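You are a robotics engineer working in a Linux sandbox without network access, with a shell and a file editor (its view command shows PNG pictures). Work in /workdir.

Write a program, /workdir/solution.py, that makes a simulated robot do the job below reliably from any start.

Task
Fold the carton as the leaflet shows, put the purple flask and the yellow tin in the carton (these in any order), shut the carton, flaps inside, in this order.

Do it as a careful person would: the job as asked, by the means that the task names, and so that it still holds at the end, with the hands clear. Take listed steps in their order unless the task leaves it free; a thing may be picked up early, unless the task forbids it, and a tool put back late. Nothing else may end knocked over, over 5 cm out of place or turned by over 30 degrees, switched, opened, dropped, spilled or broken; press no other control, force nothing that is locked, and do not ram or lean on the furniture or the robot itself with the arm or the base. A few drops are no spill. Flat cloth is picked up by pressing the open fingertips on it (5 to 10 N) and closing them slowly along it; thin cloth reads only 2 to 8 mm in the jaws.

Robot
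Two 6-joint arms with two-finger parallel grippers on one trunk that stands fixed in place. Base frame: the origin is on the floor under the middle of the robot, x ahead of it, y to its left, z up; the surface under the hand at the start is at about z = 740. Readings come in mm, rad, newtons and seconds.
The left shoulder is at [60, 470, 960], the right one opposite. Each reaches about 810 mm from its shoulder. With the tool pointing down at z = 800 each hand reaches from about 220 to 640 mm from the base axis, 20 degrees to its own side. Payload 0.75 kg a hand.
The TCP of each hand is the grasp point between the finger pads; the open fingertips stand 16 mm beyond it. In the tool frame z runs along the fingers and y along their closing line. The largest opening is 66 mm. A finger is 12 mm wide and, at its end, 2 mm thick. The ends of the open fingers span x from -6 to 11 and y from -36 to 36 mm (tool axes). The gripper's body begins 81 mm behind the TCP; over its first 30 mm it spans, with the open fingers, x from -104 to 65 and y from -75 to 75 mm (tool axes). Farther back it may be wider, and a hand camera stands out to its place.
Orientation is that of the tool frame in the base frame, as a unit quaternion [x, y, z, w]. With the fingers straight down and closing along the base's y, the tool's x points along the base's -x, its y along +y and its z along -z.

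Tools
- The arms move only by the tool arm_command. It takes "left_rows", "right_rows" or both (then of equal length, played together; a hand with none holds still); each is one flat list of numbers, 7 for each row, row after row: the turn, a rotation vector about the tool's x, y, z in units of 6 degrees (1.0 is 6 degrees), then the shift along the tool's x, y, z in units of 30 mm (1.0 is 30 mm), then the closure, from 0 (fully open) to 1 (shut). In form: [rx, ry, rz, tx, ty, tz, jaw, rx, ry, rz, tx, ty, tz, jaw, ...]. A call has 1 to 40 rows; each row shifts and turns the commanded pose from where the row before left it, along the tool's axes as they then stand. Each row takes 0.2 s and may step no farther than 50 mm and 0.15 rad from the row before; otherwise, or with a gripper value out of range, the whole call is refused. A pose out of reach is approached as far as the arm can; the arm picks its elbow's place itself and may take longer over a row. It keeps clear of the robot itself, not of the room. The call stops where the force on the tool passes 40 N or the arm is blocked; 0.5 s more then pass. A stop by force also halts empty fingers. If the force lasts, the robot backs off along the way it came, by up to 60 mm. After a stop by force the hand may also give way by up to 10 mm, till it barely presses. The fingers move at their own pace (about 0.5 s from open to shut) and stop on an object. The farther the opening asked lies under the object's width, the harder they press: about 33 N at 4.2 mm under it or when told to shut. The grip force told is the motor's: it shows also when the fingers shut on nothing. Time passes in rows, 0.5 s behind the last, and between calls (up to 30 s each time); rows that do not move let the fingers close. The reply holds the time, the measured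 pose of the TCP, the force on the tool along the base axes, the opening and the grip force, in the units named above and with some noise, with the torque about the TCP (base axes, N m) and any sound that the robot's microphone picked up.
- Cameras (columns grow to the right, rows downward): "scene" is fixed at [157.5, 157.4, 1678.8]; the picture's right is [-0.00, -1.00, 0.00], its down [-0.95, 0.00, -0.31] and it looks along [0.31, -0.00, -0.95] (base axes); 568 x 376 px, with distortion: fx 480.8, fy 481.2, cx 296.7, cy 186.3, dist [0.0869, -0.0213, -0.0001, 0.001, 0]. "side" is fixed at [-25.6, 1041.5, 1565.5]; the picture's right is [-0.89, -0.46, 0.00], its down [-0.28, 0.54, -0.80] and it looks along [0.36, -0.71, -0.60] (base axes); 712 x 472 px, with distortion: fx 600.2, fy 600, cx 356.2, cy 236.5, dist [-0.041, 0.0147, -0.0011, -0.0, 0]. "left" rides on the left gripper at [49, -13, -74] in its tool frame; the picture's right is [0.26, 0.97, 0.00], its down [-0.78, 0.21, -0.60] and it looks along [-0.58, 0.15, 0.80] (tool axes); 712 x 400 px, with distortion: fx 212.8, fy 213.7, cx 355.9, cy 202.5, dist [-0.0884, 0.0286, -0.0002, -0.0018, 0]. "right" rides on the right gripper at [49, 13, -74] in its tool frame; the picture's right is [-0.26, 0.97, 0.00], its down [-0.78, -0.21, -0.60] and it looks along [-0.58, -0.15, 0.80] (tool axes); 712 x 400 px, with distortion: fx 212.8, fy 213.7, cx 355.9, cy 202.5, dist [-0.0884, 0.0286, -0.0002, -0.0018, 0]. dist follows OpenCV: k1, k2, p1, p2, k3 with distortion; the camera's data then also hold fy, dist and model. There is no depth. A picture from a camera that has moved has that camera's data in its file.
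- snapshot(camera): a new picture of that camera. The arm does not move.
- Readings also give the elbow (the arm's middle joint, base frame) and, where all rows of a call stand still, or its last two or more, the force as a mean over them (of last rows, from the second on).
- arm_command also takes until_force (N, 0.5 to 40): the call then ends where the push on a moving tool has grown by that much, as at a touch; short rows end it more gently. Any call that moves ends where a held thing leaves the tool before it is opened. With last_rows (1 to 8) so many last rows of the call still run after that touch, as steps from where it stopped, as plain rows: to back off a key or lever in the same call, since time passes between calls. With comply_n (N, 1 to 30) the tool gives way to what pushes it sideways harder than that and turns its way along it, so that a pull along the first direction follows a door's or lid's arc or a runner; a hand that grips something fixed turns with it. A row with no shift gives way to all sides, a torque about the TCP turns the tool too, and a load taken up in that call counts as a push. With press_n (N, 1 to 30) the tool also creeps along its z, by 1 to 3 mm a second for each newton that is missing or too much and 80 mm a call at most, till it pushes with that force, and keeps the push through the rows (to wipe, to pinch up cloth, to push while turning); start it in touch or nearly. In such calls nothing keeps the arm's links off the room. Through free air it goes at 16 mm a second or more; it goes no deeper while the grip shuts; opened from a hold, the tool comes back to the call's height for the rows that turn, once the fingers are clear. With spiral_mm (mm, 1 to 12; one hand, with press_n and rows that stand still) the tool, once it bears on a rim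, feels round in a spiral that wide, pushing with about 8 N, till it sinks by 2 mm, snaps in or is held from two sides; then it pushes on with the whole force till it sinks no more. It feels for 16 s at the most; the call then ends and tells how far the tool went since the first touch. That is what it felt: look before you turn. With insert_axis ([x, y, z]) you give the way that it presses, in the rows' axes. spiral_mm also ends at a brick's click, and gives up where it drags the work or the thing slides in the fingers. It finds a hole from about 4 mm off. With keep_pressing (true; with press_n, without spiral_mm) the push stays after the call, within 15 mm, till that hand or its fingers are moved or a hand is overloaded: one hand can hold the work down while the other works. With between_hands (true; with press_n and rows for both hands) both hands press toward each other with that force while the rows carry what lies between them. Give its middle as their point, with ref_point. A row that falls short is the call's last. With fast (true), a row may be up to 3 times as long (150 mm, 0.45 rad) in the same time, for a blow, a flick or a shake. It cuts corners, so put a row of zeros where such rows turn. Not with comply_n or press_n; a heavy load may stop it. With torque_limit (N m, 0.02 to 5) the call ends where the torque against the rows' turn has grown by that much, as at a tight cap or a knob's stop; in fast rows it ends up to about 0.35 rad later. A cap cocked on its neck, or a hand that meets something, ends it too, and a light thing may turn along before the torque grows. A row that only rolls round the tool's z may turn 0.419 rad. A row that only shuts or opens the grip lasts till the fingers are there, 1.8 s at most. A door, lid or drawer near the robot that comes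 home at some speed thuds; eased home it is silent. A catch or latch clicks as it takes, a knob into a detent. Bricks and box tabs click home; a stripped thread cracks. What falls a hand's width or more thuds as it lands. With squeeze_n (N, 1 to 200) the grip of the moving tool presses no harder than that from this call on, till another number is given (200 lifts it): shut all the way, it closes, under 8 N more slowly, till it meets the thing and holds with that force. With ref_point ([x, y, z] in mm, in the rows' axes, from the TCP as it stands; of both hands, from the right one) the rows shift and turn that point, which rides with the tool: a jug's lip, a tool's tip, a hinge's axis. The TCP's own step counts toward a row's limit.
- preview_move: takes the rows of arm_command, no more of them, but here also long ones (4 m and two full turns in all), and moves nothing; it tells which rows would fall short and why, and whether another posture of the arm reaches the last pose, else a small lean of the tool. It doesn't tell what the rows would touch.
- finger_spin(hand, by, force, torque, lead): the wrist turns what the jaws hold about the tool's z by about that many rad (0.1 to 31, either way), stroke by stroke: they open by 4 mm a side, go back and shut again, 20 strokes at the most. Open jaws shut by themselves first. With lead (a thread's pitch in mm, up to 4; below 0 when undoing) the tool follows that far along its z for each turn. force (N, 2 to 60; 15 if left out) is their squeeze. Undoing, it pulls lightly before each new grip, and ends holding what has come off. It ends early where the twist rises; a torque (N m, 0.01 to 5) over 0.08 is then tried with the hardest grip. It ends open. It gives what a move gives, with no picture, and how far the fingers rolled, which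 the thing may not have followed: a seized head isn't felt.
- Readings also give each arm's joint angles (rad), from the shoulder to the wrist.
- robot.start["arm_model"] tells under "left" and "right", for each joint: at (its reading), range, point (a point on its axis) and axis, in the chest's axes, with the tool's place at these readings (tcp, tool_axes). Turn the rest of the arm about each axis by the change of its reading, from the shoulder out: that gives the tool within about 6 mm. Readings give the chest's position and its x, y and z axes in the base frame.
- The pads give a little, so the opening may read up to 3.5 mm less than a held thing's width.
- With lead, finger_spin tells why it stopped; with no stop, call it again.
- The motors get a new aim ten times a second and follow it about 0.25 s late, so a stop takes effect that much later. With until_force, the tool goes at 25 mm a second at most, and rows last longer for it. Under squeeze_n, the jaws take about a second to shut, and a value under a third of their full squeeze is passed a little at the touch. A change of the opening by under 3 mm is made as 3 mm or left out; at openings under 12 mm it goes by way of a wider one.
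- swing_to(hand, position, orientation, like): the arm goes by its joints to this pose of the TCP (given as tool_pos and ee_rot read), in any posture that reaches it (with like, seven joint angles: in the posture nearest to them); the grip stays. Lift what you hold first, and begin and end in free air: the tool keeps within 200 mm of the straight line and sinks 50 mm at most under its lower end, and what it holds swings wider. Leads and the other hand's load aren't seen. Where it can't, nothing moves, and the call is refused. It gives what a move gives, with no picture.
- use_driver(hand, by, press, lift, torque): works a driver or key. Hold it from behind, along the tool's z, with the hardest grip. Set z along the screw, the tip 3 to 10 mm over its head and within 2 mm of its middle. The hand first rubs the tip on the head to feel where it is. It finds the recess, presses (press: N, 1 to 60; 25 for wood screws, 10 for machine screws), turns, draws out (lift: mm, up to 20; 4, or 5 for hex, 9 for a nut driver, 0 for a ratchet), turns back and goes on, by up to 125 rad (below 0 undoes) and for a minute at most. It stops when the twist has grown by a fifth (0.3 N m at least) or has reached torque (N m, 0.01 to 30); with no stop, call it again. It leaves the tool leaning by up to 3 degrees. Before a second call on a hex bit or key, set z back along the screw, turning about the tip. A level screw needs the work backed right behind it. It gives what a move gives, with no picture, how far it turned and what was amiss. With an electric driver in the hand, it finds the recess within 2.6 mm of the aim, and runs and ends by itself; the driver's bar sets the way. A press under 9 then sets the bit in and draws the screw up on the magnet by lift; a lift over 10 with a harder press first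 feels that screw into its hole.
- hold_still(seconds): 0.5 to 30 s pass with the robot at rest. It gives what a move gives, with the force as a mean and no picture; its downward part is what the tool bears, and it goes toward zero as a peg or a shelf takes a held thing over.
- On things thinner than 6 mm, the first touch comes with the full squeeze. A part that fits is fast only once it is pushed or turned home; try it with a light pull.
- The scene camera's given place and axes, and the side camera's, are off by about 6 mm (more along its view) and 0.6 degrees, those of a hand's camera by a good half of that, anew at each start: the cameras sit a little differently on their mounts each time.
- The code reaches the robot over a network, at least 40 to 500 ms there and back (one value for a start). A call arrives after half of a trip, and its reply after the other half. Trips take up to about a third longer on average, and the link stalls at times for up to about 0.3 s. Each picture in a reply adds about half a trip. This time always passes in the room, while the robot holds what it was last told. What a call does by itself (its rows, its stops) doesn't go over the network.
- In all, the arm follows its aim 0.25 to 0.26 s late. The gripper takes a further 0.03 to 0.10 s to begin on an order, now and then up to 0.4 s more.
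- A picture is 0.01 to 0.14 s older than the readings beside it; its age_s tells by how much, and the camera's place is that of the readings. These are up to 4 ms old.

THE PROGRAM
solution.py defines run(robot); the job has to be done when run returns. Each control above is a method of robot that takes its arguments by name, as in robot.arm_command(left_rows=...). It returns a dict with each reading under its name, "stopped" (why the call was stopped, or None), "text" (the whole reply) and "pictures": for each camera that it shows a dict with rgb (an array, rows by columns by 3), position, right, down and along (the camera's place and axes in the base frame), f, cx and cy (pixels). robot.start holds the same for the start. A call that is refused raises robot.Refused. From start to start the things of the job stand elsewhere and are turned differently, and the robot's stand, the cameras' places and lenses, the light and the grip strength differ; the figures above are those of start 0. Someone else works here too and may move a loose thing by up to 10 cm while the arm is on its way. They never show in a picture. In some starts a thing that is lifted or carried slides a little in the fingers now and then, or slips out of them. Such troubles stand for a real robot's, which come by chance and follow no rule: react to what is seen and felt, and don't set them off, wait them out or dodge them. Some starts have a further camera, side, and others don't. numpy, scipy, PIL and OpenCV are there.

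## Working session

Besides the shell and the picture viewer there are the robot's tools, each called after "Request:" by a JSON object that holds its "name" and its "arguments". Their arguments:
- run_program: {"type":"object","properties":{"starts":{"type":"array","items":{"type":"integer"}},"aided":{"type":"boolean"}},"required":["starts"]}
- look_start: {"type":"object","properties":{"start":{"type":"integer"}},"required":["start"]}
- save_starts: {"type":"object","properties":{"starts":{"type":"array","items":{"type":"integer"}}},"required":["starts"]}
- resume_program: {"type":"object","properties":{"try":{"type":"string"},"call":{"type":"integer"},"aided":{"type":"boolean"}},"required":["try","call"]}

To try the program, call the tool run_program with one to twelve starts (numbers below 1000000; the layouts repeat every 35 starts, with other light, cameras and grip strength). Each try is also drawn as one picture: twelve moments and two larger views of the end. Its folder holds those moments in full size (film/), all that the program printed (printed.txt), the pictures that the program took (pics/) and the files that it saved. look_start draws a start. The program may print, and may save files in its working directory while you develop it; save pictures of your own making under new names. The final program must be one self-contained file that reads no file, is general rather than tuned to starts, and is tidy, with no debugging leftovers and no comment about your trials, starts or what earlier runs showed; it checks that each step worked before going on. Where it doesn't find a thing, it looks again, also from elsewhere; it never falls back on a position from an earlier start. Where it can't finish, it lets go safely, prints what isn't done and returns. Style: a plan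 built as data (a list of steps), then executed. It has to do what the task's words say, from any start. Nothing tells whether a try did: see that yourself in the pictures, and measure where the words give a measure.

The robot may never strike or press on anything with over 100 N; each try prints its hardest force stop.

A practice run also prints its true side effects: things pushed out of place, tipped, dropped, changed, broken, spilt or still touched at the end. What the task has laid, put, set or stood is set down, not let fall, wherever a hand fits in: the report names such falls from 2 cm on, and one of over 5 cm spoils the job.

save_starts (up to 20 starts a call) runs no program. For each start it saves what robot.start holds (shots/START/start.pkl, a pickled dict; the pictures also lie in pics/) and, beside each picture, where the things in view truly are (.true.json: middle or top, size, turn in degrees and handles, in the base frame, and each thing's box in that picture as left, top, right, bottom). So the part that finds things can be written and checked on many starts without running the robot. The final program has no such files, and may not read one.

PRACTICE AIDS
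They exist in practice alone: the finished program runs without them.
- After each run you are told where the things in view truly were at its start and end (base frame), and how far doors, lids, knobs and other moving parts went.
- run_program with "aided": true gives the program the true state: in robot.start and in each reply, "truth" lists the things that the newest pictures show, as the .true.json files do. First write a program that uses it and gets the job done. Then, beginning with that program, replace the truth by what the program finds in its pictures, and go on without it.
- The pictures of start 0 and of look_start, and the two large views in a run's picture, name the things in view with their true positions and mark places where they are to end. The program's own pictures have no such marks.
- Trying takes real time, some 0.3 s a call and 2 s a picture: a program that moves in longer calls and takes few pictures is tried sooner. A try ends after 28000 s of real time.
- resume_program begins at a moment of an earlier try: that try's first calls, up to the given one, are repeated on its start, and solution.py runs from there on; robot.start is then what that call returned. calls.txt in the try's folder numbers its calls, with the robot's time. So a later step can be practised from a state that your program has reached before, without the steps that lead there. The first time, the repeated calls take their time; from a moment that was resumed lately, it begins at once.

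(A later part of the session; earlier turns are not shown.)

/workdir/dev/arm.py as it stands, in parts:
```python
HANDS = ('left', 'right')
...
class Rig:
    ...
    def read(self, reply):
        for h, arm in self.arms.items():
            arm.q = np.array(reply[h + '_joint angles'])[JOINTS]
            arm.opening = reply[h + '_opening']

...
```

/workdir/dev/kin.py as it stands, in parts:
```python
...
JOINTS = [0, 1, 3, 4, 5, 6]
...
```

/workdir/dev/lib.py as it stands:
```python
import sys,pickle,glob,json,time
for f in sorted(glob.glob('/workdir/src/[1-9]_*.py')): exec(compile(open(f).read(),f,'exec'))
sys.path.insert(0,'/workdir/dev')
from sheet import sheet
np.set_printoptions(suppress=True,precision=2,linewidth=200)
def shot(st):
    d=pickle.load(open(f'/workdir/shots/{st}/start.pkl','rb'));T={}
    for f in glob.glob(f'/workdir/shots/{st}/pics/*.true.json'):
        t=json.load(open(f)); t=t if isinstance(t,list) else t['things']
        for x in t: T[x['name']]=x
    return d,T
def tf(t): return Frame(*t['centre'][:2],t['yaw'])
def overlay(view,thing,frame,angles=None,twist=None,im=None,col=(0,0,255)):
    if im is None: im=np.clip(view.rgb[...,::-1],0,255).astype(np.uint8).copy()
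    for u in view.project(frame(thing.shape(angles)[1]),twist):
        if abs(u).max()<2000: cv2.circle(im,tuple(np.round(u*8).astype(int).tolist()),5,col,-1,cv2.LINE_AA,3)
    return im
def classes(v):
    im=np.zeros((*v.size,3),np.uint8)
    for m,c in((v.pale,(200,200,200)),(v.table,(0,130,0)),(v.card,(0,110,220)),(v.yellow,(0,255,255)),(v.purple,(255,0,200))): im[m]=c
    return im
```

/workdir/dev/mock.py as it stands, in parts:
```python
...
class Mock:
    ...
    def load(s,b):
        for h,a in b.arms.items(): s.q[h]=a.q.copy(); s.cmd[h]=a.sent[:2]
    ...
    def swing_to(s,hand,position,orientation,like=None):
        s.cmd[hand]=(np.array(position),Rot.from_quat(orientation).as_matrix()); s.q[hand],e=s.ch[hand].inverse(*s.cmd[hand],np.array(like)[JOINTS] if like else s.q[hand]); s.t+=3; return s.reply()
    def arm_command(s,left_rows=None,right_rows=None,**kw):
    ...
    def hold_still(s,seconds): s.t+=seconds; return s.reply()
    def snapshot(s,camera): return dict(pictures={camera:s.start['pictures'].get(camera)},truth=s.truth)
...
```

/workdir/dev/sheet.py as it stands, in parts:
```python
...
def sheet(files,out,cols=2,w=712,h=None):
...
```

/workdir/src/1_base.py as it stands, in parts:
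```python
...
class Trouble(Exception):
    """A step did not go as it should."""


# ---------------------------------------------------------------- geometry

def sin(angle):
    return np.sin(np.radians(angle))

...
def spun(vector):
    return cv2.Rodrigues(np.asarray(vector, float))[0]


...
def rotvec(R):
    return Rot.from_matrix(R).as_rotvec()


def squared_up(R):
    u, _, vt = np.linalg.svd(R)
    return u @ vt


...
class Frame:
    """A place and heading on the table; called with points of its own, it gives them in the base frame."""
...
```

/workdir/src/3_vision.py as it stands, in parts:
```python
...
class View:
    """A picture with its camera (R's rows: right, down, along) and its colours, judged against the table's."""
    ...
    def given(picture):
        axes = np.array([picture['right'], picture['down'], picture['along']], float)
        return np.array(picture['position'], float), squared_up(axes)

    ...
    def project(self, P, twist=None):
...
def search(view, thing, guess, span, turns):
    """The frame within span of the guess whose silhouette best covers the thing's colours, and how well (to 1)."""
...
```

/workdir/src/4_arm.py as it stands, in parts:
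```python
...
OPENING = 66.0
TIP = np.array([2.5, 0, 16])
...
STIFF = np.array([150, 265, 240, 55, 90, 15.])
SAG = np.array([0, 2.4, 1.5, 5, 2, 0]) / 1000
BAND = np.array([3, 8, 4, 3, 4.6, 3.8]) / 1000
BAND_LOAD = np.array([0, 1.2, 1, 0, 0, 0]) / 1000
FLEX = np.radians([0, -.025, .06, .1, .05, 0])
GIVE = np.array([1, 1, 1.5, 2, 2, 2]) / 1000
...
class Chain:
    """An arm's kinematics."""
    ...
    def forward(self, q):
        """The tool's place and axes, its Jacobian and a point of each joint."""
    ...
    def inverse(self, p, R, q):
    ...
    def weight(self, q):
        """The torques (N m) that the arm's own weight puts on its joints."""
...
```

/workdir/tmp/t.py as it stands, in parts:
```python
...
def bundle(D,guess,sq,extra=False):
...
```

View /workdir/start0/pics/000_scene.png

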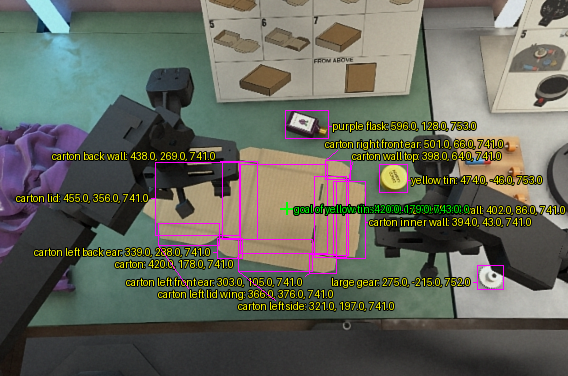

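View /workdir/tmp/leaf.png

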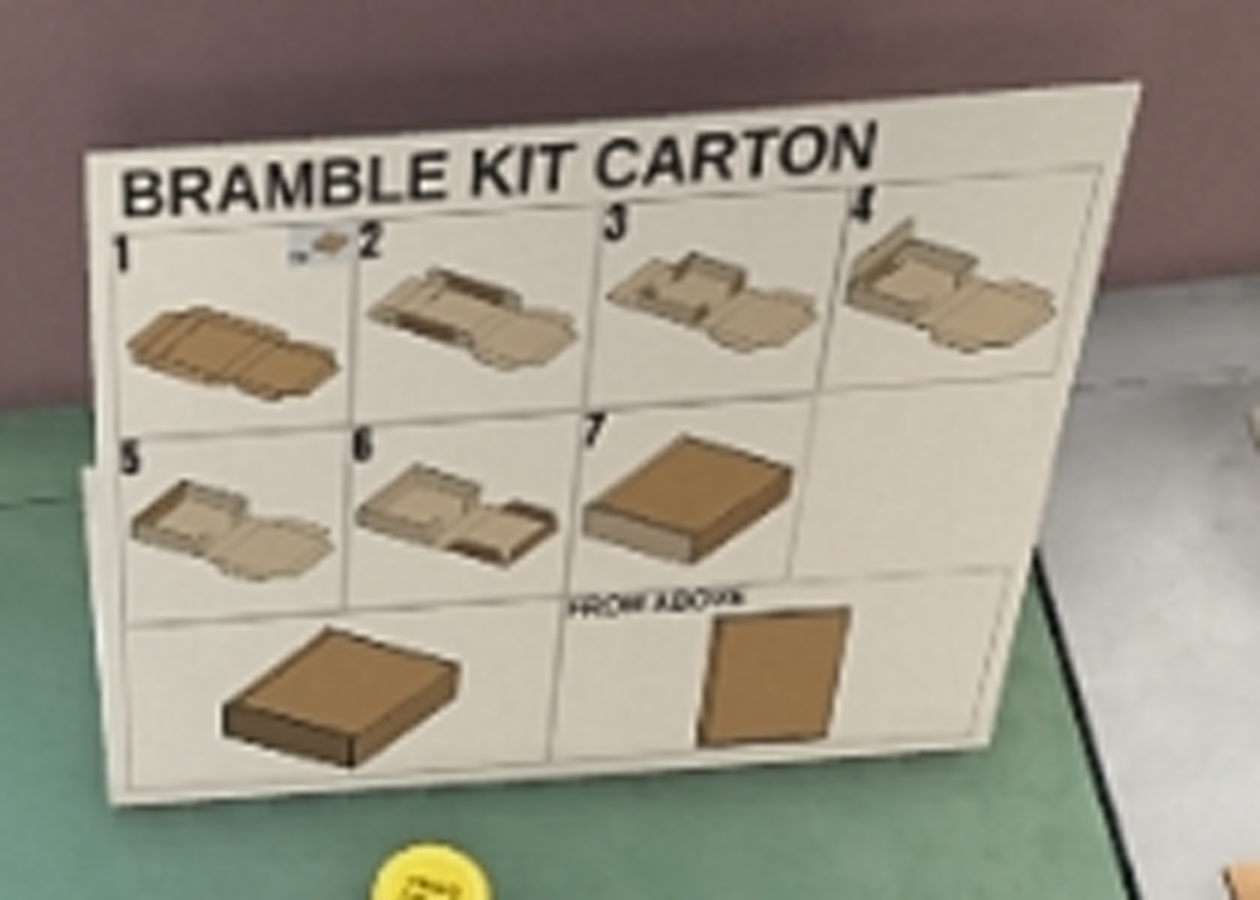

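View /workdir/tmp/scenes0.png

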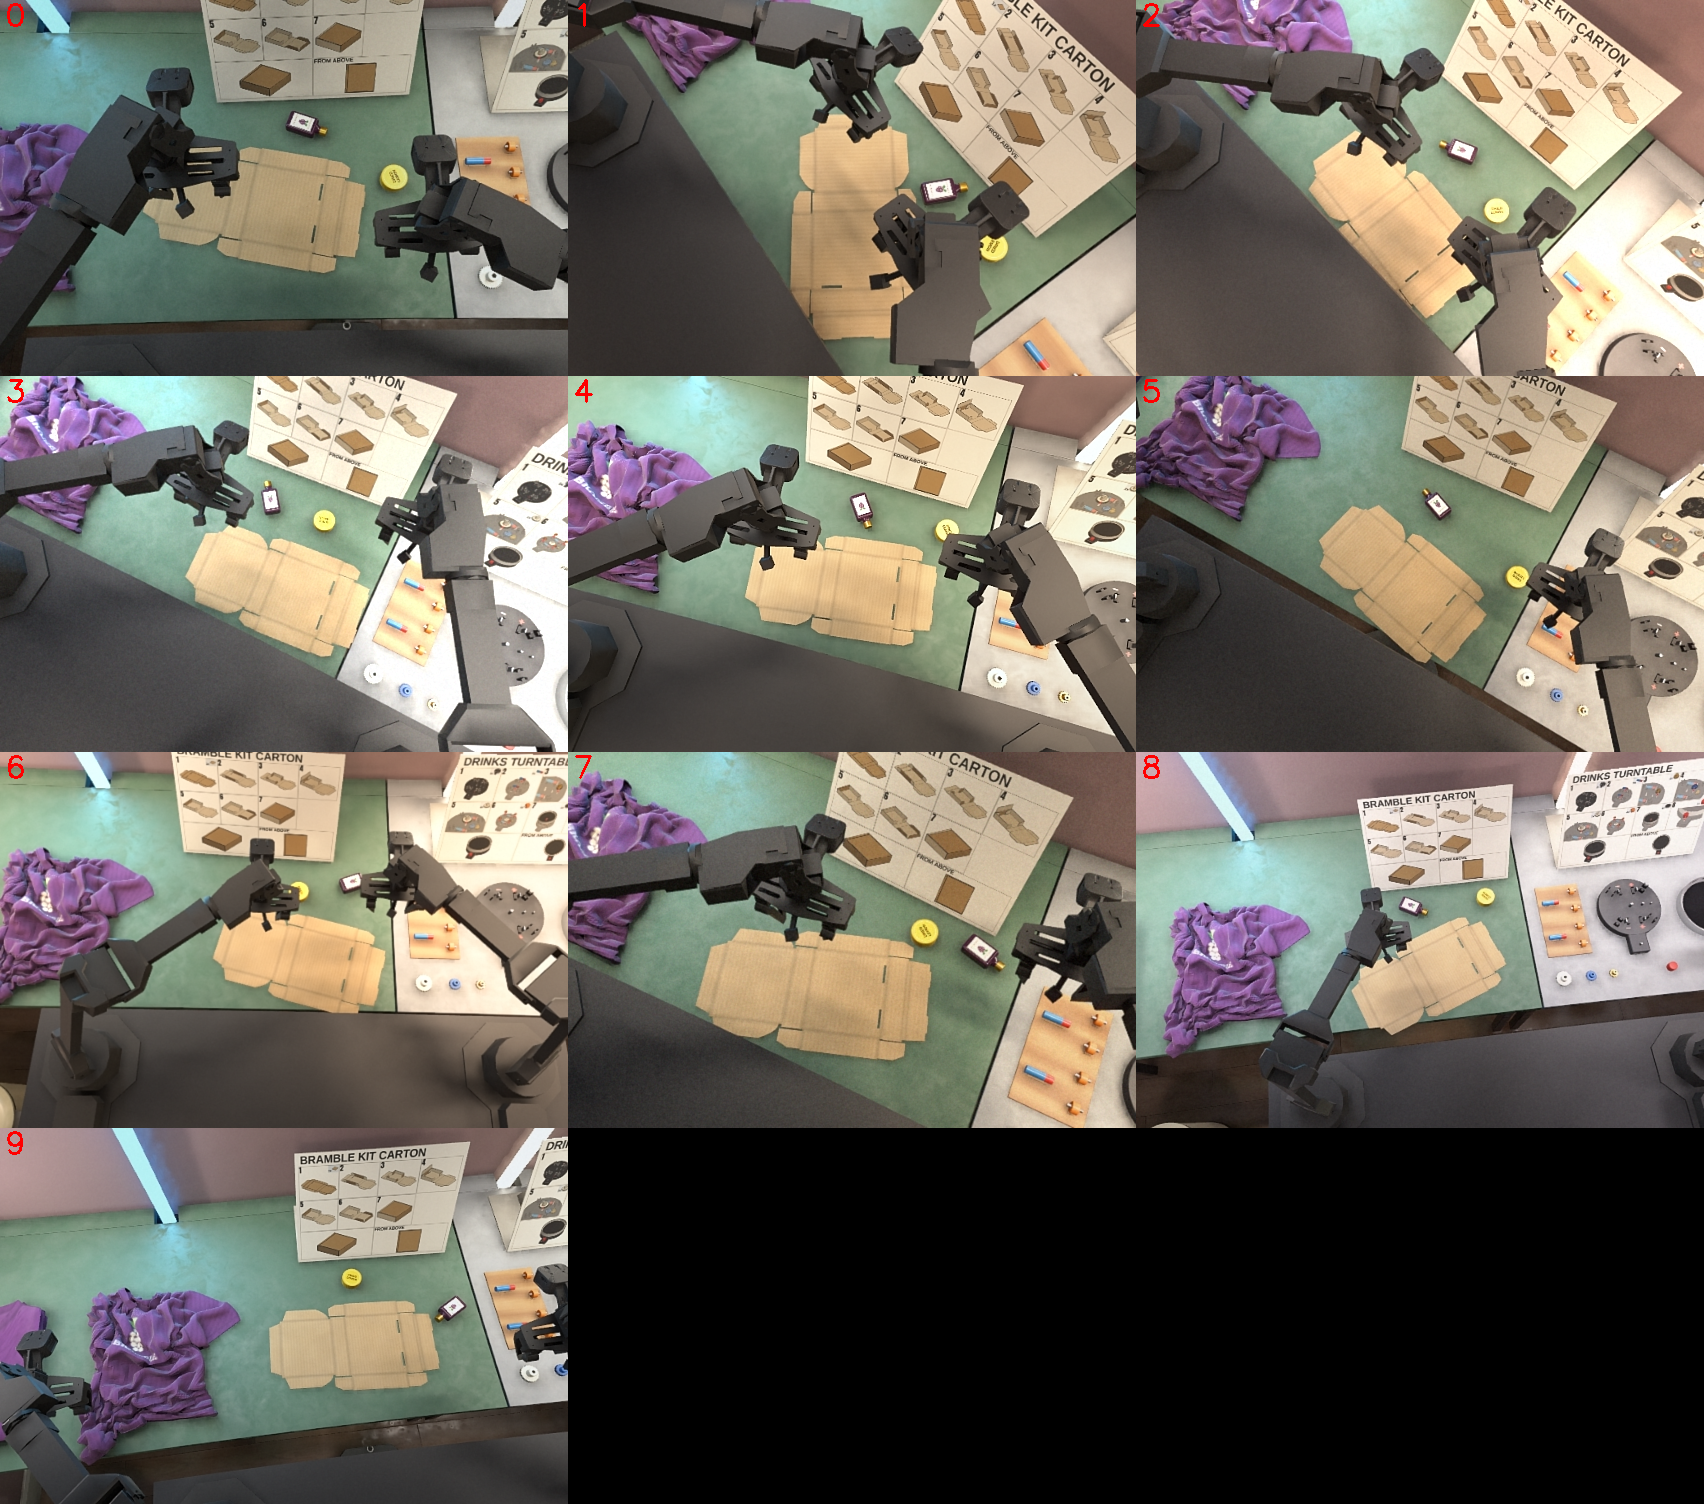

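```bash
cd /workdir; cat > tmp/a.py <<'E'
exec(open('/workdir/dev/lib.py').read())
for st in range(20):
    d,T=shot(st)
    s=f"{st:2d} "
    for n in ('carton','purple flask','yellow tin'):
        t=T.get(n); s+= "%s(%.0f,%.0f,%.0f) "%(n[:1],*t['centre'][:2],t['yaw']) if t else f'{n[:1]}? '
    s+=' | '+'; '.join("%s(%.0f,%.0f)"%(n[:14],*(t.get('centre') or t.get('top'))[:2]) for n,t in T.items() if not n.startswith(('carton','goal','purple flask','yellow tin')))
    print(s, 'side' in d['pictures'])
d,T=shot(4)
for n in ('carton','purple flask','yellow tin','carton lid'): print(T[n])
E
python3 tmp/a.py
```

```text
 0 c(420,178,-11) p(596,128,160) y(474,-46,18)  | large gear(275,-215); battery cell(400,-222) True
 1 c(316,5,-34) p(518,-2,-115) y(519,-137,-158)  |  True
 2 c(273,-9,-6) p(495,59,24) y(454,-102,-42)  |  True
 3 c(315,-132,5) p(508,47,-54) y(510,-106,103)  | battery cell(350,-372); parts board(405,-400) True
 4 c(344,-38,6) p(524,21,123) y(525,-186,-146)  | battery cell(350,-372) True
 5 c(318,-2,-12) p(543,77,-21) y(474,-191,83)  | purple t-shirt(434,659); battery cell(510,-322); parts board(455,-350); orange roller(540,-390); large gear(275,-315) True
 6 c(324,-52,-14) p(554,-144,-160) y(520,12,-157)  | battery cell(401,-322); large gear(275,-315) True
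 7 c(346,3,18) p(525,-210,163) y(518,-86,51)  | battery cell(350,-372); parts board(405,-400); orange roller(490,-440) True
 8 c(405,112,20) p(593,190,150) y(600,-30,39)  | turntable plat(490,-680); speed knob(325,-525) True
 9 c(447,53,-3) p(513,-157,30) y(638,87,-114)  | purple t-shirt(484,659); large gear(325,-315); battery cell(450,-322); blue gear(325,-395); orange roller(476,-390) True
10 c(379,123,-10) p(568,166,-98) y(562,-40,-119)  |  True
11 c(330,-158,28) p(542,40,-119) y(566,-143,-143)  | battery cell(510,-422); parts board(455,-450) True
12 c(345,-22,12) p(536,108,-16) y(539,-113,116)  | turntable plat(440,-730); speed knob(275,-575); snow screen(322,-955); turntable base(439,-495) True
13 c(298,-48,6) p(490,155,147) y(498,-147,-19)  | battery cell(351,-372) True
14 c(372,118,24) p(557,236,168) y(585,15,10)  | turntable plat(440,-680); speed knob(275,-525); turntable base(439,-445); snow screen(322,-905) True
15 c(319,6,-24) p(514,-29,-177) y(479,-175,75)  | battery cell(350,-372) True
16 c(286,-37,-2) p(527,8,-11) y(499,-205,42)  | battery cell(460,-372) True
17 c(344,109,33) p(544,219,-83) y(527,-5,-14)  | large gear(275,-215); battery cell(400,-222) True
18 c(346,-118,5) p(494,132,109) y(538,-21,82)  | battery cell(350,-322) True
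19 c(371,47,10) p(555,123,90) y(558,-57,170)  |  True
{'name': 'carton', 'centre': [344.0, -38.0, 741.0], 'size': [163.0, 148.0, 3.0], 'yaw': 6.0, 'tilt': 0, 'foot_top_z': [740.0, 743.0], 'box': [196, -4, 312, 137]}
{'name': 'purple flask', 'centre': [524.0, 21.0, 753.0], 'size': [42.0, 87.0, 26.0], 'yaw': 123.0, 'tilt': 0, 'foot_top_z': [740.0, 766.0], 'box': [274, 172, 302, 208]}
{'name': 'yellow tin', 'centre': [525.0, -186.0, 753.0], 'size': [53.0, 53.0, 26.0], 'yaw': -146.0, 'tilt': 0, 'foot_top_z': [740.0, 766.0], 'box': [155, 144, 193, 165]}
{'name': 'carton lid', 'centre': [324.0, 142.0, 741.0], 'moves': 'turns', 'axis': [0.99, 0.11, 0.0], 'pivot': [332.0, 74.0, 741.0], 'now': 0.0, 'shut_open': [90.0, 0.0], 'box': [327, 29, 434, 150]}
```

```bash
cd /workdir; for r in runs/02[4-9]_* runs/03*_* runs/04[0-1]_*; do echo "== $r $(grep -m1 '^RESUME' $r/solution.py)"; sed -n '/^def script/,$p' $r/solution.py | tail -n +2 | cut -c1-260 | head -9; done 2>/dev/null | cut -c1-260 | head -120
```

```text
== runs/024_start4 RESUME = None
    job.fold_side(1, R, Frame(356, -62, 0)); job.park(L, R); rig.play(); s.snapshot(camera='scene'); keep(job)
    job.fold_side(-1, R, None); job.park(L, R); rig.play(); s.snapshot(camera='scene'); keep(job)
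    job.hold(L, (0, 25)); rig.play(); job.look()
    job.fold_ear(1, -1); keep(job); job.fold_ear(-1, -1); job.park(L, R); rig.play(); s.snapshot(camera='scene'); keep(job)
== runs/025_start4 RESUME = (24, 35)
    job.hold(R, (0, -5)); rig.play(); job.look()
    job.fold_ear(1, 1); job.fold_ear(-1, 1); job.park(L, R); rig.play(); s.snapshot(camera='scene'); keep(job)
    job.curl_front(); job.rise(L); job.hold(L, (0, 30)); rig.play(); s.snapshot(camera='scene'); keep(job); job.look()
    job.close_front(); job.park(L, R); rig.play(); s.snapshot(camera='scene'); show(job, 'end'); keep(job)
== runs/026_start4 RESUME = (24, 24)
    job.hold(R, (0, -5)); rig.play(); job.look()
    job.fold_ear(1, 1); job.fold_ear(-1, 1); job.park(R); rig.play()
    job.hold(L, (0, 5), gap=54); rig.play(); job.look()
    job.fold_ear(1, -1); job.fold_ear(-1, -1); job.park(L, R); rig.play(); s.snapshot(camera='scene'); keep(job)
    job.curl_front(); job.rise(L); job.hold(L, (0, 15), gap=50); rig.play(); s.snapshot(camera='scene'); keep(job); job.look()
    job.close_front(); job.park(L, R); rig.play(); s.snapshot(camera='scene'); show(job, 'end'); keep(job)
== runs/027_start4 RESUME = (26, 57)
    job.close_front(); job.park(L, R); rig.play(); s.snapshot(camera='scene'); show(job, 'end'); keep(job)
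== runs/028_start4 RESUME = (26, 57)
    job.close_front(); job.park(L, R); rig.play(); s.snapshot(camera='scene'); show(job, 'end'); keep(job)
== runs/029_start4 RESUME = (28, 71)
    f = job.frame
    def hand(tilt, gap):
        Rm = f.R @ attitude(Y, tilt, -X)
        return Rm, fingertip(Rm, -f.R[:, 1], gap), gap
    L.to(force=[0,0,0]); L.to(f(0, 30, 20)); L.to(f(0, 45, 20), gap=26); L.to(f(0, 45, THICK), step=4); L.to(force=-20 * Z); rig.play(); show(job, 'moved', R, L)
    for z, fz in ((18, -2), (19, 0), (20, 3), (22, 5)):
        R.to(f(0, -76, z), *hand(-3, 10), force=f.R @ [0, 3, fz], rows=3); R.wait(3); rig.play(); show(job, f'z{z} op{R.opening:.1f}', R)
    for z, fz in ((14, -3), (10, -8)):
        R.to(f(0, -76, z), *hand(-3, 10), force=f.R @ [0, 3, fz], rows=3); R.wait(3); rig.play(); show(job, f'z{z} op{R.opening:.1f}', R)
== runs/030_start4 RESUME = (26, 57)
    f = job.frame
    L.to(force=[0,0,0]); L.to(f(0, 20, 20)); L.to(f(0, 40, 20), gap=26); L.to(f(0, 40, THICK), step=4); L.to(force=-20 * Z); rig.play()
    job.close_front(); job.park(R); rig.play(); job.park(L); rig.play(); s.snapshot(camera='scene'); show(job, 'end'); keep(job)
== runs/031_start4 RESUME = (30, 80)
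    f = job.frame
    rig.anchor(L, 10); rig.anchor(R, 10); keep(job)
    Rm = f.R @ attitude(Y, 10, -Y)
    R.swing(f(0, -69, 90), Rm, [2.5, 0, 16], 60); R.to(f(0, -69, 48)); R.to(f(0, -69, 42), step=3); rig.play(); show(job, 'on', R)
    for F in (5, 10, 15, 20, 25):
        R.to(force=-F * Z); R.wait(2); rig.play(); show(job, f'F{F}', R); print(s.truth['top']['now'], s.truth['inner']['now'])
    job.rise(R); rig.play(); show(job, 'off', R); print(s.truth['top']['now'], s.truth['inner']['now'])
    job.park(R); rig.play(); keep(job)
== runs/032_start4 RESUME = (31, 91)
    job.hold(R, (0, -5)); rig.play(); job.look()
    job.fold_ear(-1, 1); job.park(L); job.rise(R)
    job.hold(R, (0, 140), tilt=42); rig.play(); job.look(); keep(job)
    job.fold_wing(1, 135); job.fold_wing(-1, 135); keep(job)
    job.fold_flap(150)
    job.park(L, R); rig.play(); s.snapshot(camera='scene'); show(job, 'end'); keep(job)
== runs/033_start4 RESUME = (31, 91)
    job.hold(R, (0, -5)); rig.play(); job.look()
    job.fold_ear(-1, 1); job.park(L); job.rise(R)
    job.hold(R, (0, 140), tilt=42); rig.play(); job.look(); keep(job)
    job.fold_wing(1, 135); job.fold_wing(-1, 135); keep(job)
    job.fold_flap(150)
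    job.park(L, R); rig.play(); s.snapshot(camera='scene'); show(job, 'end'); keep(job)
== runs/034_start4 RESUME = (31, 91)
    if type(s.robot).__name__ == 'Mock': return
    tip = np.array([2.5, 0, 16]); aim = L.aim.copy()
    for y in (60, -40, 200):
        for name, Rm in (('ear', attitude(-Y, 18, -Y)), ('ear+6', rot(Y, 6) @ attitude(-Y, 18, -Y)), ('ear-10', rot(Y, -10) @ attitude(-Y, 18, -Y)), ('vert', attitude(-Y, 0, -Y))):
            for z in (750, 775):
                L.aim = aim.copy(); print(y, name, z, probe(rig, L, np.array([280., y, z]), Rm, tip, -4 * X))
== runs/035_start4 RESUME = (31, 91)
    job.hold(R, (0, -5)); job.slide(R, (0, -5), Frame(370, -55, 0)); rig.play(); job.look(); show(job, 'slid', R)
    job.fold_ear(-1, 1); job.park(L); job.rise(R)
    job.hold(R, (0, 140), tilt=42); rig.play(); job.look(); keep(job)
    job.fold_wing(1, 135); job.fold_wing(-1, 135); keep(job)
    job.fold_flap(150)
    job.park(L, R); rig.play(); s.snapshot(camera='scene'); show(job, 'end'); keep(job)
== runs/036_start4 RESUME = (35, 98)
    job.fold_wing(1, 135, 1.5); job.fold_wing(-1, 135, -1.5); keep(job)
    job.fold_flap(150)
    job.park(L, R); rig.play(); s.snapshot(camera='scene'); show(job, 'end'); keep(job)
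== runs/037_start4 RESUME = (35, 98)
    job.fold_wing(1, 135, 1.5); job.fold_wing(-1, 135, -1.5); keep(job)
    job.fold_flap(150)
    job.park(L, R); rig.play(); s.snapshot(camera='scene'); show(job, 'end'); keep(job)
== runs/038_start4 RESUME = (35, 98)
    job.fold_wing(1, 135, 1.5); job.fold_wing(-1, 135, -1.5); keep(job)
    job.fold_flap(150)
    job.park(L, R); rig.play(); s.snapshot(camera='scene'); show(job, 'end'); keep(job)
== runs/039_start4 RESUME = (35, 98)
    job.fold_wing(1, 135, 1.5); job.fold_wing(-1, 135, -1.5); keep(job)
    job.fold_flap(150)
    job.park(L, R); rig.play(); s.snapshot(camera='scene'); show(job, 'end'); keep(job)
== runs/040_start4 RESUME = (39, 132)
    f = job.frame
    def hand(tilt, gap=OPENING):
        Rm = f.R @ attitude(-Y, tilt, -X)
        return Rm, fingertip(Rm, f.R[:, 1], gap), gap
    def ang(tag):
        rig.play(); show(job, tag, L); print('    ', *[f"{k}={s.truth[k]['now']:.0f}" for k in ('back', 'lid', 'flap', 'wing+', 'wing-', 'side+', 'side-', 'bear+', 'bear-') if s.truth[k]['n'] == s.n])
    job.hold(R, (0, -10), gap=40); rig.play(); job.look(); f = job.frame
    L.swing(f(0, 300, 50), *hand(42)); L.to(f(0, 266, 10)); L.to(f(0, 258, 1), step=4); L.to(f(0, 243, 1), force=f.R @ [0, -2, 0], step=4)
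    ang('under')
== runs/041_start4 RESUME = (39, 132)
    f = job.frame
    def hand(tilt, gap=OPENING, way=1):
        Rm = f.R @ attitude(-Y, tilt, -X)
        return Rm, fingertip(Rm, way * f.R[:, 1], gap), gap
    def ang(tag):
        rig.play(); show(job, tag, L); print('    ', *[f"{k}={s.truth[k]['now']:.0f}" for k in ('back', 'lid', 'flap', 'wing+', 'wing-') if s.truth[k]['n'] == s.n])
    job.hold(R, (0, -10), gap=40); rig.play(); job.look(); f = job.frame
    L.swing(f(0, 300, 50), *hand(42)); L.to(f(0, 266, 10)); L.to(f(0, 258, 1), step=4); L.to(f(0, 245, 1), force=f.R @ [0, -2, 0], step=4)
    lid = Crease(np.array([0, 112, 0]), Y, 138, 1, 0)
```

```bash
cd /workdir; python3 tmp/t.py; python3 - <<'E'
import pickle
d=pickle.load(open('/workdir/shots/4/start.pkl','rb'))
print({k:v for k,v in d['pictures']['left'].items() if k!='rgb'}, d['left_joint angles'], d['left_tool_pos'], d['left_ee_rot'])
E
```

```text
4 41 frame err [ 2.47 -5.31  0.3 ] [0.9  0.76 0.11] 2.3s
   left [-0.54  1.04 -1.42  2.    0.41  0.93] mount [ 2.17 -0.14 -1.04] sd [0.45 0.52 0.69] joint res [0.29 0.3  0.51 0.47 0.44 0.55] pos [1.29 1.03 1.07]
   right [ 0.61  0.57 -0.22 -2.98 -0.43  3.29] mount [-1.35  3.47 -5.89] sd [0.46 0.58 0.84] joint res [0.18 0.24 0.53 0.31 0.6  0.35] pos [1.53 1.04 1.13]
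   subset 6 [0.97 0.8  1.02]
   subset 10 [0.33 0.44 0.82]
19 40 frame err [-2.6  -3.6   0.26] [0.74 0.78 0.1 ] 1.6s
   left [-1.45  0.02  0.02  3.84  1.19 -2.51] mount [-6.39  4.78  5.02] sd [0.4  0.45 0.6 ] joint res [0.27 0.3  0.33 0.51 0.32 0.74] pos [2.14 1.09 1.01]
   right [ 0.16  0.29  0.31  0.39 -0.08 -1.25] mount [-5.16 -4.35  2.02] sd [0.58 0.62 0.78] joint res [0.33 0.3  0.48 0.31 0.33 0.76] pos [2.27 1.47 0.62]
   subset 6 [1.12 1.2  0.97]
   subset 10 [0.51 0.49 0.44]
12 41 frame err [2.29 0.15 0.64] [0.83 0.77 0.1 ] 1.7s
   left [ 0.47  0.33 -0.27 -2.43  0.07  2.23] mount [ 0.49 -0.91 -2.17] sd [0.46 0.48 0.71] joint res [0.31 0.21 0.25 0.69 0.4  0.82] pos [1.29 0.96 0.82]
   right [ 1.91  0.29 -0.4  -4.07 -1.9   0.32] mount [ 1.6   2.6  -3.75] sd [0.43 0.5  0.92] joint res [0.1  0.19 0.46 0.14 0.37 0.15] pos [1.2  0.71 0.63]
   subset 6 [0.52 0.78 1.11]
   subset 10 [0.28 0.34 0.86]
7 43 frame err [ 0.51 -5.94 -0.43] [0.93 0.75 0.12] 2.8s
   left [ 0.72  0.54 -0.73 -1.28 -0.24  2.46] mount [-3.14 -0.56  4.2 ] sd [0.47 0.47 0.57] joint res [0.25 0.3  0.55 0.51 0.5  0.57] pos [1.85 1.56 0.71]
   right [-0.13  0.99 -1.42 -0.35  0.98 -1.71] mount [-7.95 -1.47  5.44] sd [0.44 0.58 0.88] joint res [0.27 0.79 1.78 0.35 1.11 0.63] pos [1.67 2.23 0.67]
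   subset 6 [1.3  1.   1.51]
   subset 10 [1.09 1.31 0.92]
{'position': array([ 288.1,   99.1, 1111.9]), 'right': array([-0.2559,  0.9667,  0.0091]), 'down': array([0.7795, 0.2008, 0.5935]), 'along': array([ 0.5718,  0.159 , -0.8048]), 'f': 212.8, 'cx': 355.9, 'cy': 202.5, 'fy': 213.7, 'dist': array([-0.0884,  0.0286, -0.0002, -0.0018,  0.    ]), 'model': 'radial', 'age_s': 0.036} [0.913, 0.332, 0.0, 1.199, 0.0, 1.623, 0.913] [336.0, 112.6, 1036.8] [0.0, 1.0, 0.004, -0.004]
```

```bash
cd /workdir; cat > tmp/a.py <<'E'
src=open('/workdir/tmp/t.py').read().split('rng=')[0]; exec(src)
ims=[]
for st,D in pickle.load(open('/workdir/tmp/pnp.pkl','rb')):
    L=[e for e in pickle.load(open(f'/workdir/runs/006_start{st}/log.pkl','rb')) if e['kind']=='pic' and e['cam'] in HANDS]
    for e,l in zip(D,L): e['pic']=l['pic']
    D=[e for e in D if e['agreed']>50 and e['denied']<.1*e['agreed']]
    for e in D:
        ch=CH[e['h']];e['q']=np.array(e['r'][e['h']+'_joint angles'])[JOINTS];e['g']=ch.weight(e['q']);p,R=ch.forward(e['q'])[:2];e['mp']=R.T@(e['p0']-p);e['mR']=e['R0']@R
    guess=Frame(*D[0]['t']);x,sd,err=bundle(D,guess,np.radians([.1,.1,.1,.3,.2,.8]))
    for k,h in enumerate(HANDS):
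        S=[e for e in D if e['h']==h];y=x[12*k:]
        mp=np.mean([e['mp'] for e in S],0);mR=squared_up(np.mean([e['mR'] for e in S],0))
        if st==4: print(h,mp,np.std([e['mp'] for e in S],0),mR,[e['r'][h+'_opening'] for e in S][:4])
        v=View(S[0]['pic'],(mp+y[6:9],spun(y[9:12])@mR))
        im=np.median([e['pic']['rgb'] for e in S],0).astype(np.uint8)[...,::-1]
        for s in(1,-1):
            P=np.array([(x_,s*(33+y_),16) for x_ in(-3,8) for y_ in(0,2)],float);uv=v.project(P);c=np.round(uv.mean(0)).astype(int)
            crop=cv2.resize(im[c[1]-20:c[1]+30,c[0]-25:c[0]+25],None,fx=5,fy=5,interpolation=cv2.INTER_CUBIC)
            crop=(255*(crop/255.)**.6).astype(np.uint8)
            for u in uv: cv2.circle(crop,tuple(np.round((u-c+[25,20]+.5)*5).astype(int).tolist()),2,(0,0,255),-1)
            ims.append(crop)
        last=im
sheet(ims,'/workdir/tmp/s.png',4,250)
cv2.imwrite('/workdir/tmp/s2.png',last)
E
python3 tmp/a.py
```

```text
left [ 48.32 -12.68 -74.65] [0.52 0.48 0.37] [[ 0.26  0.97  0.  ]
 [-0.77  0.21 -0.6 ]
 [-0.58  0.15  0.8 ]] [65.9, 65.9, 0.0, 65.5]
right [ 48.57  13.15 -74.21] [0.31 0.34 0.48] [[-0.26  0.97  0.  ]
 [-0.78 -0.2  -0.6 ]
 [-0.58 -0.15  0.8 ]] [65.9, 65.9, 0.0, 65.9]
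```

View /workdir/tmp/s.png

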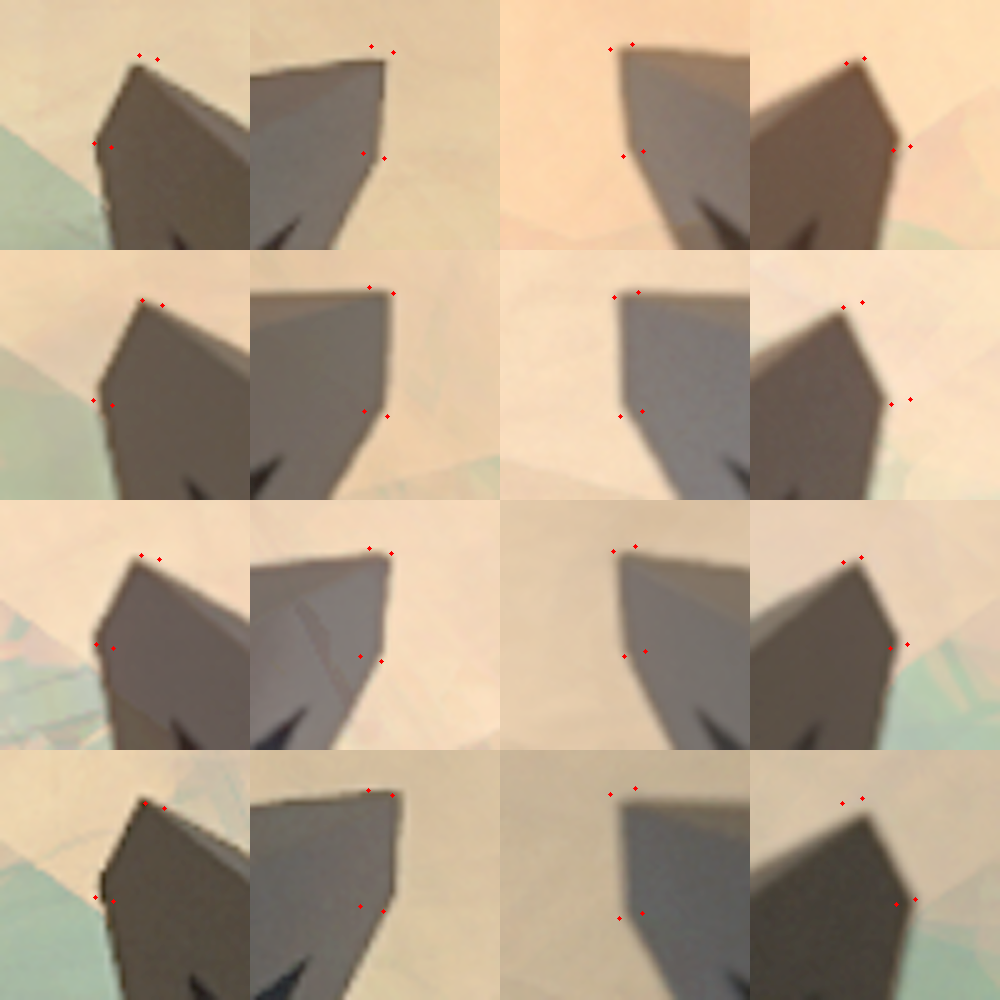

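```bash
cd /workdir; cat >> src/4_arm.py <<'E'


class Arm:
    """Turns wishes for a point of the tool (place, force) into rows, allowing for sag, friction and give."""

    def __init__(self, name, start):
        self.name, self.side = name, 1 if name == 'left' else -1
        self.chain = Chain(start['arm_model'][name], np.array(start['chest position']))
        self.calibrated, self.offset, self.way, self.wrench, self.load = np.zeros((5, 6))
        self.tip, self.gap, self.clench, self.rows = TIP, OPENING, OPENING, []
        (p, R), (eye, axes) = self.read(start), View.given(start['pictures'][name])
        self.given_mount = self.mount = R.T @ (eye - p), axes @ R
        self.aim, self.sent = self.q, (p, R, 0)

    def read(self, reply):
        p, R = np.array(reply[self.name + '_tool_pos']), Rot.from_quat(reply[self.name + '_ee_rot']).as_matrix()
        self.q = self.chain.inverse(p, R, np.array(reply[self.name + '_joint angles'])[JOINTS])[0]
        self.opening = reply[self.name + '_opening']
        return p, R

    def pose(self, q):
        return self.chain.forward(q + self.offset + FLEX * self.chain.weight(q))[:3]

    def wish(self):
        p, R, _ = self.pose(self.aim)
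        return p + R @ self.tip

    def stretch(self, P, R):
        """How far from its shoulder, seen from above, the wrist is when the fingertips are at P."""
        return np.linalg.norm((P - 216 * R[:, 2] - self.chain.point[1])[..., :2], axis=-1)

    def solve(self, p, R, q):
        q, miss = self.chain.inverse(p, R, q + self.offset)
        q = q - self.offset
        return q - FLEX * self.chain.weight(q), miss

    def posture(self, p, R):
        way = p - 200 * R[:, 2] - self.chain.point[1]
        waist = -self.side * math.atan2(way[1], way[0])
        found = [self.solve(p, R, np.array([waist, .5, 1.5, a, .9, b])) for a in (-.8, .8) for b in (-1.5, 1.5)]
        return min([q for q, miss in found if miss < 1 and q[4] > 0], key=lambda q: abs(q[3]) + .3 * abs(q[5]), default=None)

    def jaw(self):
        return np.clip(1 - min(self.gap, self.clench) / OPENING, 0, 1)

    def row(self, q, gap, wrench):
        _, R, J, _ = self.chain.forward(q)
        g = self.chain.weight(q)
        load = J.T @ np.r_[wrench[:3] / 1000, wrench[3:] + np.cross(R @ self.tip, wrench[:3]) / 1000]
        self.way = np.clip(self.way + (q - self.aim + GIVE * (load - self.load)) / .0007, -1, 1)
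        self.aim, self.gap, self.wrench, self.load = q, gap, wrench, load
        p1, R1 = self.chain.forward(q - SAG * g + (BAND + BAND_LOAD * np.abs(g)) * self.way + load / STIFF)[:2]
        p0, R0, _ = self.rows[-1] if self.rows else self.sent
        spin = rotvec(R0.T @ R1)
        n = int(max(np.linalg.norm(spin) / .145, np.linalg.norm(p1 - p0) / 48)) + 1
        self.rows += [(p0 + (p1 - p0) * s, R0 @ spun(spin * s), self.jaw()) for s in np.arange(1, n + 1) / n]

    def to(self, P=None, R=None, tip=None, gap=None, force=None, twist=0.0, step=20, rows=1):
        """Queues a straight move of the tool's point tip to P, the force on the work changing evenly."""
        p0, R0, _ = self.pose(self.aim)
        tip0, gap0, wrench0 = self.tip, self.gap, self.wrench
        gap = gap0 if gap is None else gap
        if tip is None:
            tip = tip0 * [1, (gap + 1e-6) / (gap0 + 1e-6), 1]
        else:
            tip0 = np.array(tip, float) * [1, (gap0 + 1e-6) / (gap + 1e-6), 1]
        P0 = p0 + R0 @ tip0
        P, R = P0 if P is None else P, R0 if R is None else R
        wrench = wrench0 if force is None else np.r_[force, 0, 0, twist]
        spin = rotvec(R0.T @ R)
        n = math.ceil(max(rows, np.linalg.norm(P - P0) / step, np.linalg.norm(spin) / .08,
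                          np.linalg.norm(wrench - wrench0) / 4) - 1e-6)
        for s in np.arange(1, n + 1) / n:
            Rk, self.tip = R0 @ spun(spin * s), tip0 + (tip - tip0) * s
            q, miss = self.solve(P0 + (P - P0) * s - Rk @ self.tip, Rk, self.aim)
            expect(miss < 1, f'the {self.name} hand cannot reach {P.round()}')
            self.row(q, gap0 + (gap - gap0) * s, wrench0 + (wrench - wrench0) * s)

    def swing(self, P, R, tip=TIP, gap=OPENING):
        """Queues a move through free air along which the joints turn evenly."""
        self.tip = np.array(tip, float)
        q0, q1 = self.aim, self.posture(P - R @ self.tip, R)
        expect(q1 is not None, f'the {self.name} hand cannot reach {P.round()}')
        n = math.ceil(max(1, np.abs((q1 - q0) / [.07, .07, .08, .12, .12, .12]).max()))
        for s in np.arange(1, n + 1) / n:
            self.row(q0 + (q1 - q0) * s, gap, np.zeros(6))

    def wait(self, rows):
        self.rows += [(*(self.rows[-1] if self.rows else self.sent)[:2], self.jaw())] * rows

    def encode(self, rows):
        flat = []
        for p, R, jaw in rows:
            p0, R0, _ = self.sent
            flat += [*np.degrees(rotvec(R0.T @ R)) / 6, *R0.T @ (p - p0) / 30, jaw]
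            self.sent = p, R, jaw
        return [float(v) for v in flat]


class Rig:
    """Both arms and the link to the robot."""

    def __init__(self, robot):
        self.robot, self.clicks = robot, 0
        self.arms = [Arm(name, robot.start) for name in HANDS]

    def read(self, reply):
        self.clicks += len(re.findall(r'\bclick\b', reply['text']))
        for arm in self.arms:
            arm.read(reply)

    def command(self, arm, p, R):
        """Makes this the pose that the arm's next rows count from."""
        arm.sent = p, R, arm.jaw()
        self.read(self.robot.swing_to(hand=arm.name, position=p.tolist(), orientation=Rot.from_matrix(R).as_quat().tolist(),
                                      like=np.insert(arm.q, 2, 0).tolist()))

    def anchor(self):
        """Drops what is queued and starts afresh from where the hands are."""
        for arm in self.arms:
            arm.aim, arm.rows = arm.q, []
            arm.way, arm.wrench, arm.load = np.zeros((3, 6))
            self.command(arm, *arm.chain.forward(arm.q - SAG * arm.chain.weight(arm.q))[:2])

    def align(self):
        n = max(len(arm.rows) for arm in self.arms)
        for arm in self.arms:
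            arm.wait(n - len(arm.rows))
        return n

    def play(self, carrying=False, **options):
        """Sends the queued rows. Card that gives way in the jaws stops a call; the rest is then sent again."""
        moving = [arm for arm in self.arms if arm.rows]
        n, first, rows = self.align(), 0, {}
        for arm in self.arms:
            rows[arm], arm.rows = arm.rows, []
        while first < n:
            reply = self.robot.arm_command(
                **{arm.name + '_rows': arm.encode(rows[arm][first:first + 40]) for arm in moving}, **options)
            self.read(reply)
            if 'left the tool' in (reply['stopped'] or '') and not carrying:
                first += max(int(re.search(r'row (\d+)', reply['text'])[1]) - 1, 1)
                for arm in self.arms:
                    self.command(arm, *rows[arm][first - 1][:2])
            else:
                expect(not reply['stopped'], f"a move was cut short: {reply['stopped']}")
                expect('out of reach' not in reply['text'], 'a move went out of reach')
                first += 40

    def pause(self, seconds):
        self.play()
        self.read(self.robot.hold_still(seconds=seconds))

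    def picture(self, camera):
        self.play()
        return self.robot.snapshot(camera=camera)['pictures'][camera]
E
python3 - <<'E'
s=open('/workdir/src/1_base.py').read()
s=s.replace('''    """A step did not go as it should."""
''','''    """A step did not go as it should."""


def expect(condition, complaint):
    if not condition:
        raise Trouble(complaint)
''')
open('/workdir/src/1_base.py','w').write(s)
E
grep -h "left the tool" -r runs/05*/printed.txt runs/02[7-9]*/printed.txt runs/030*/printed.txt | head -5; grep -h -i "reach\|clear" runs/03[2-4]*/printed.txt | head -5; grep -h "click" runs/031*/printed.txt; ls runs/054*/ runs/054*/pics | head -30; head -5 runs/054*/calls.txt; df -h /workdir | tail -1
```

```text
   ! 164 stopped in row 3 (right hand): the held thing left the tool; the commanded pose is now the measured one
   ! 70 stopped in row 4 (right hand): the held thing left the tool; the commanded pose is now the measured one
   ! 94 left hand out of reach, approached as far as the arm can: row 24 (row 24: the arm would meet the robot's body; short by 4.0 mm and 0.0 rad)
    raise Trouble(f"a move was cut short: {reply['stopped'] or 'out of reach'}")
<run_path>.Trouble: a move was cut short: out of reach
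   ! 94 left hand out of reach, approached as far as the arm can: row 25 (row 25: the arm would meet the robot's body; short by 9.0 mm and 0.0 rad)
    raise Trouble(f"a move was cut short: {reply['stopped'] or 'out of reach'}")
   ! 85 heard: click, click
runs/054_start4/:
calls.txt
film
film.png
log.pkl
pics
printed.txt
solution.py
state159.pkl
state163.pkl
state166.pkl
state169.pkl

runs/054_start4/pics:
209_scene.json
209_scene.png
215_right.json
215_right.png
1 0.9 s swing_to
2 1.7 s swing_to
3 4.6 s arm_command
4 4.8 s snapshot
5 12.9 s arm_command
/dev/vda        252G  2.2G   80G   3% /
```

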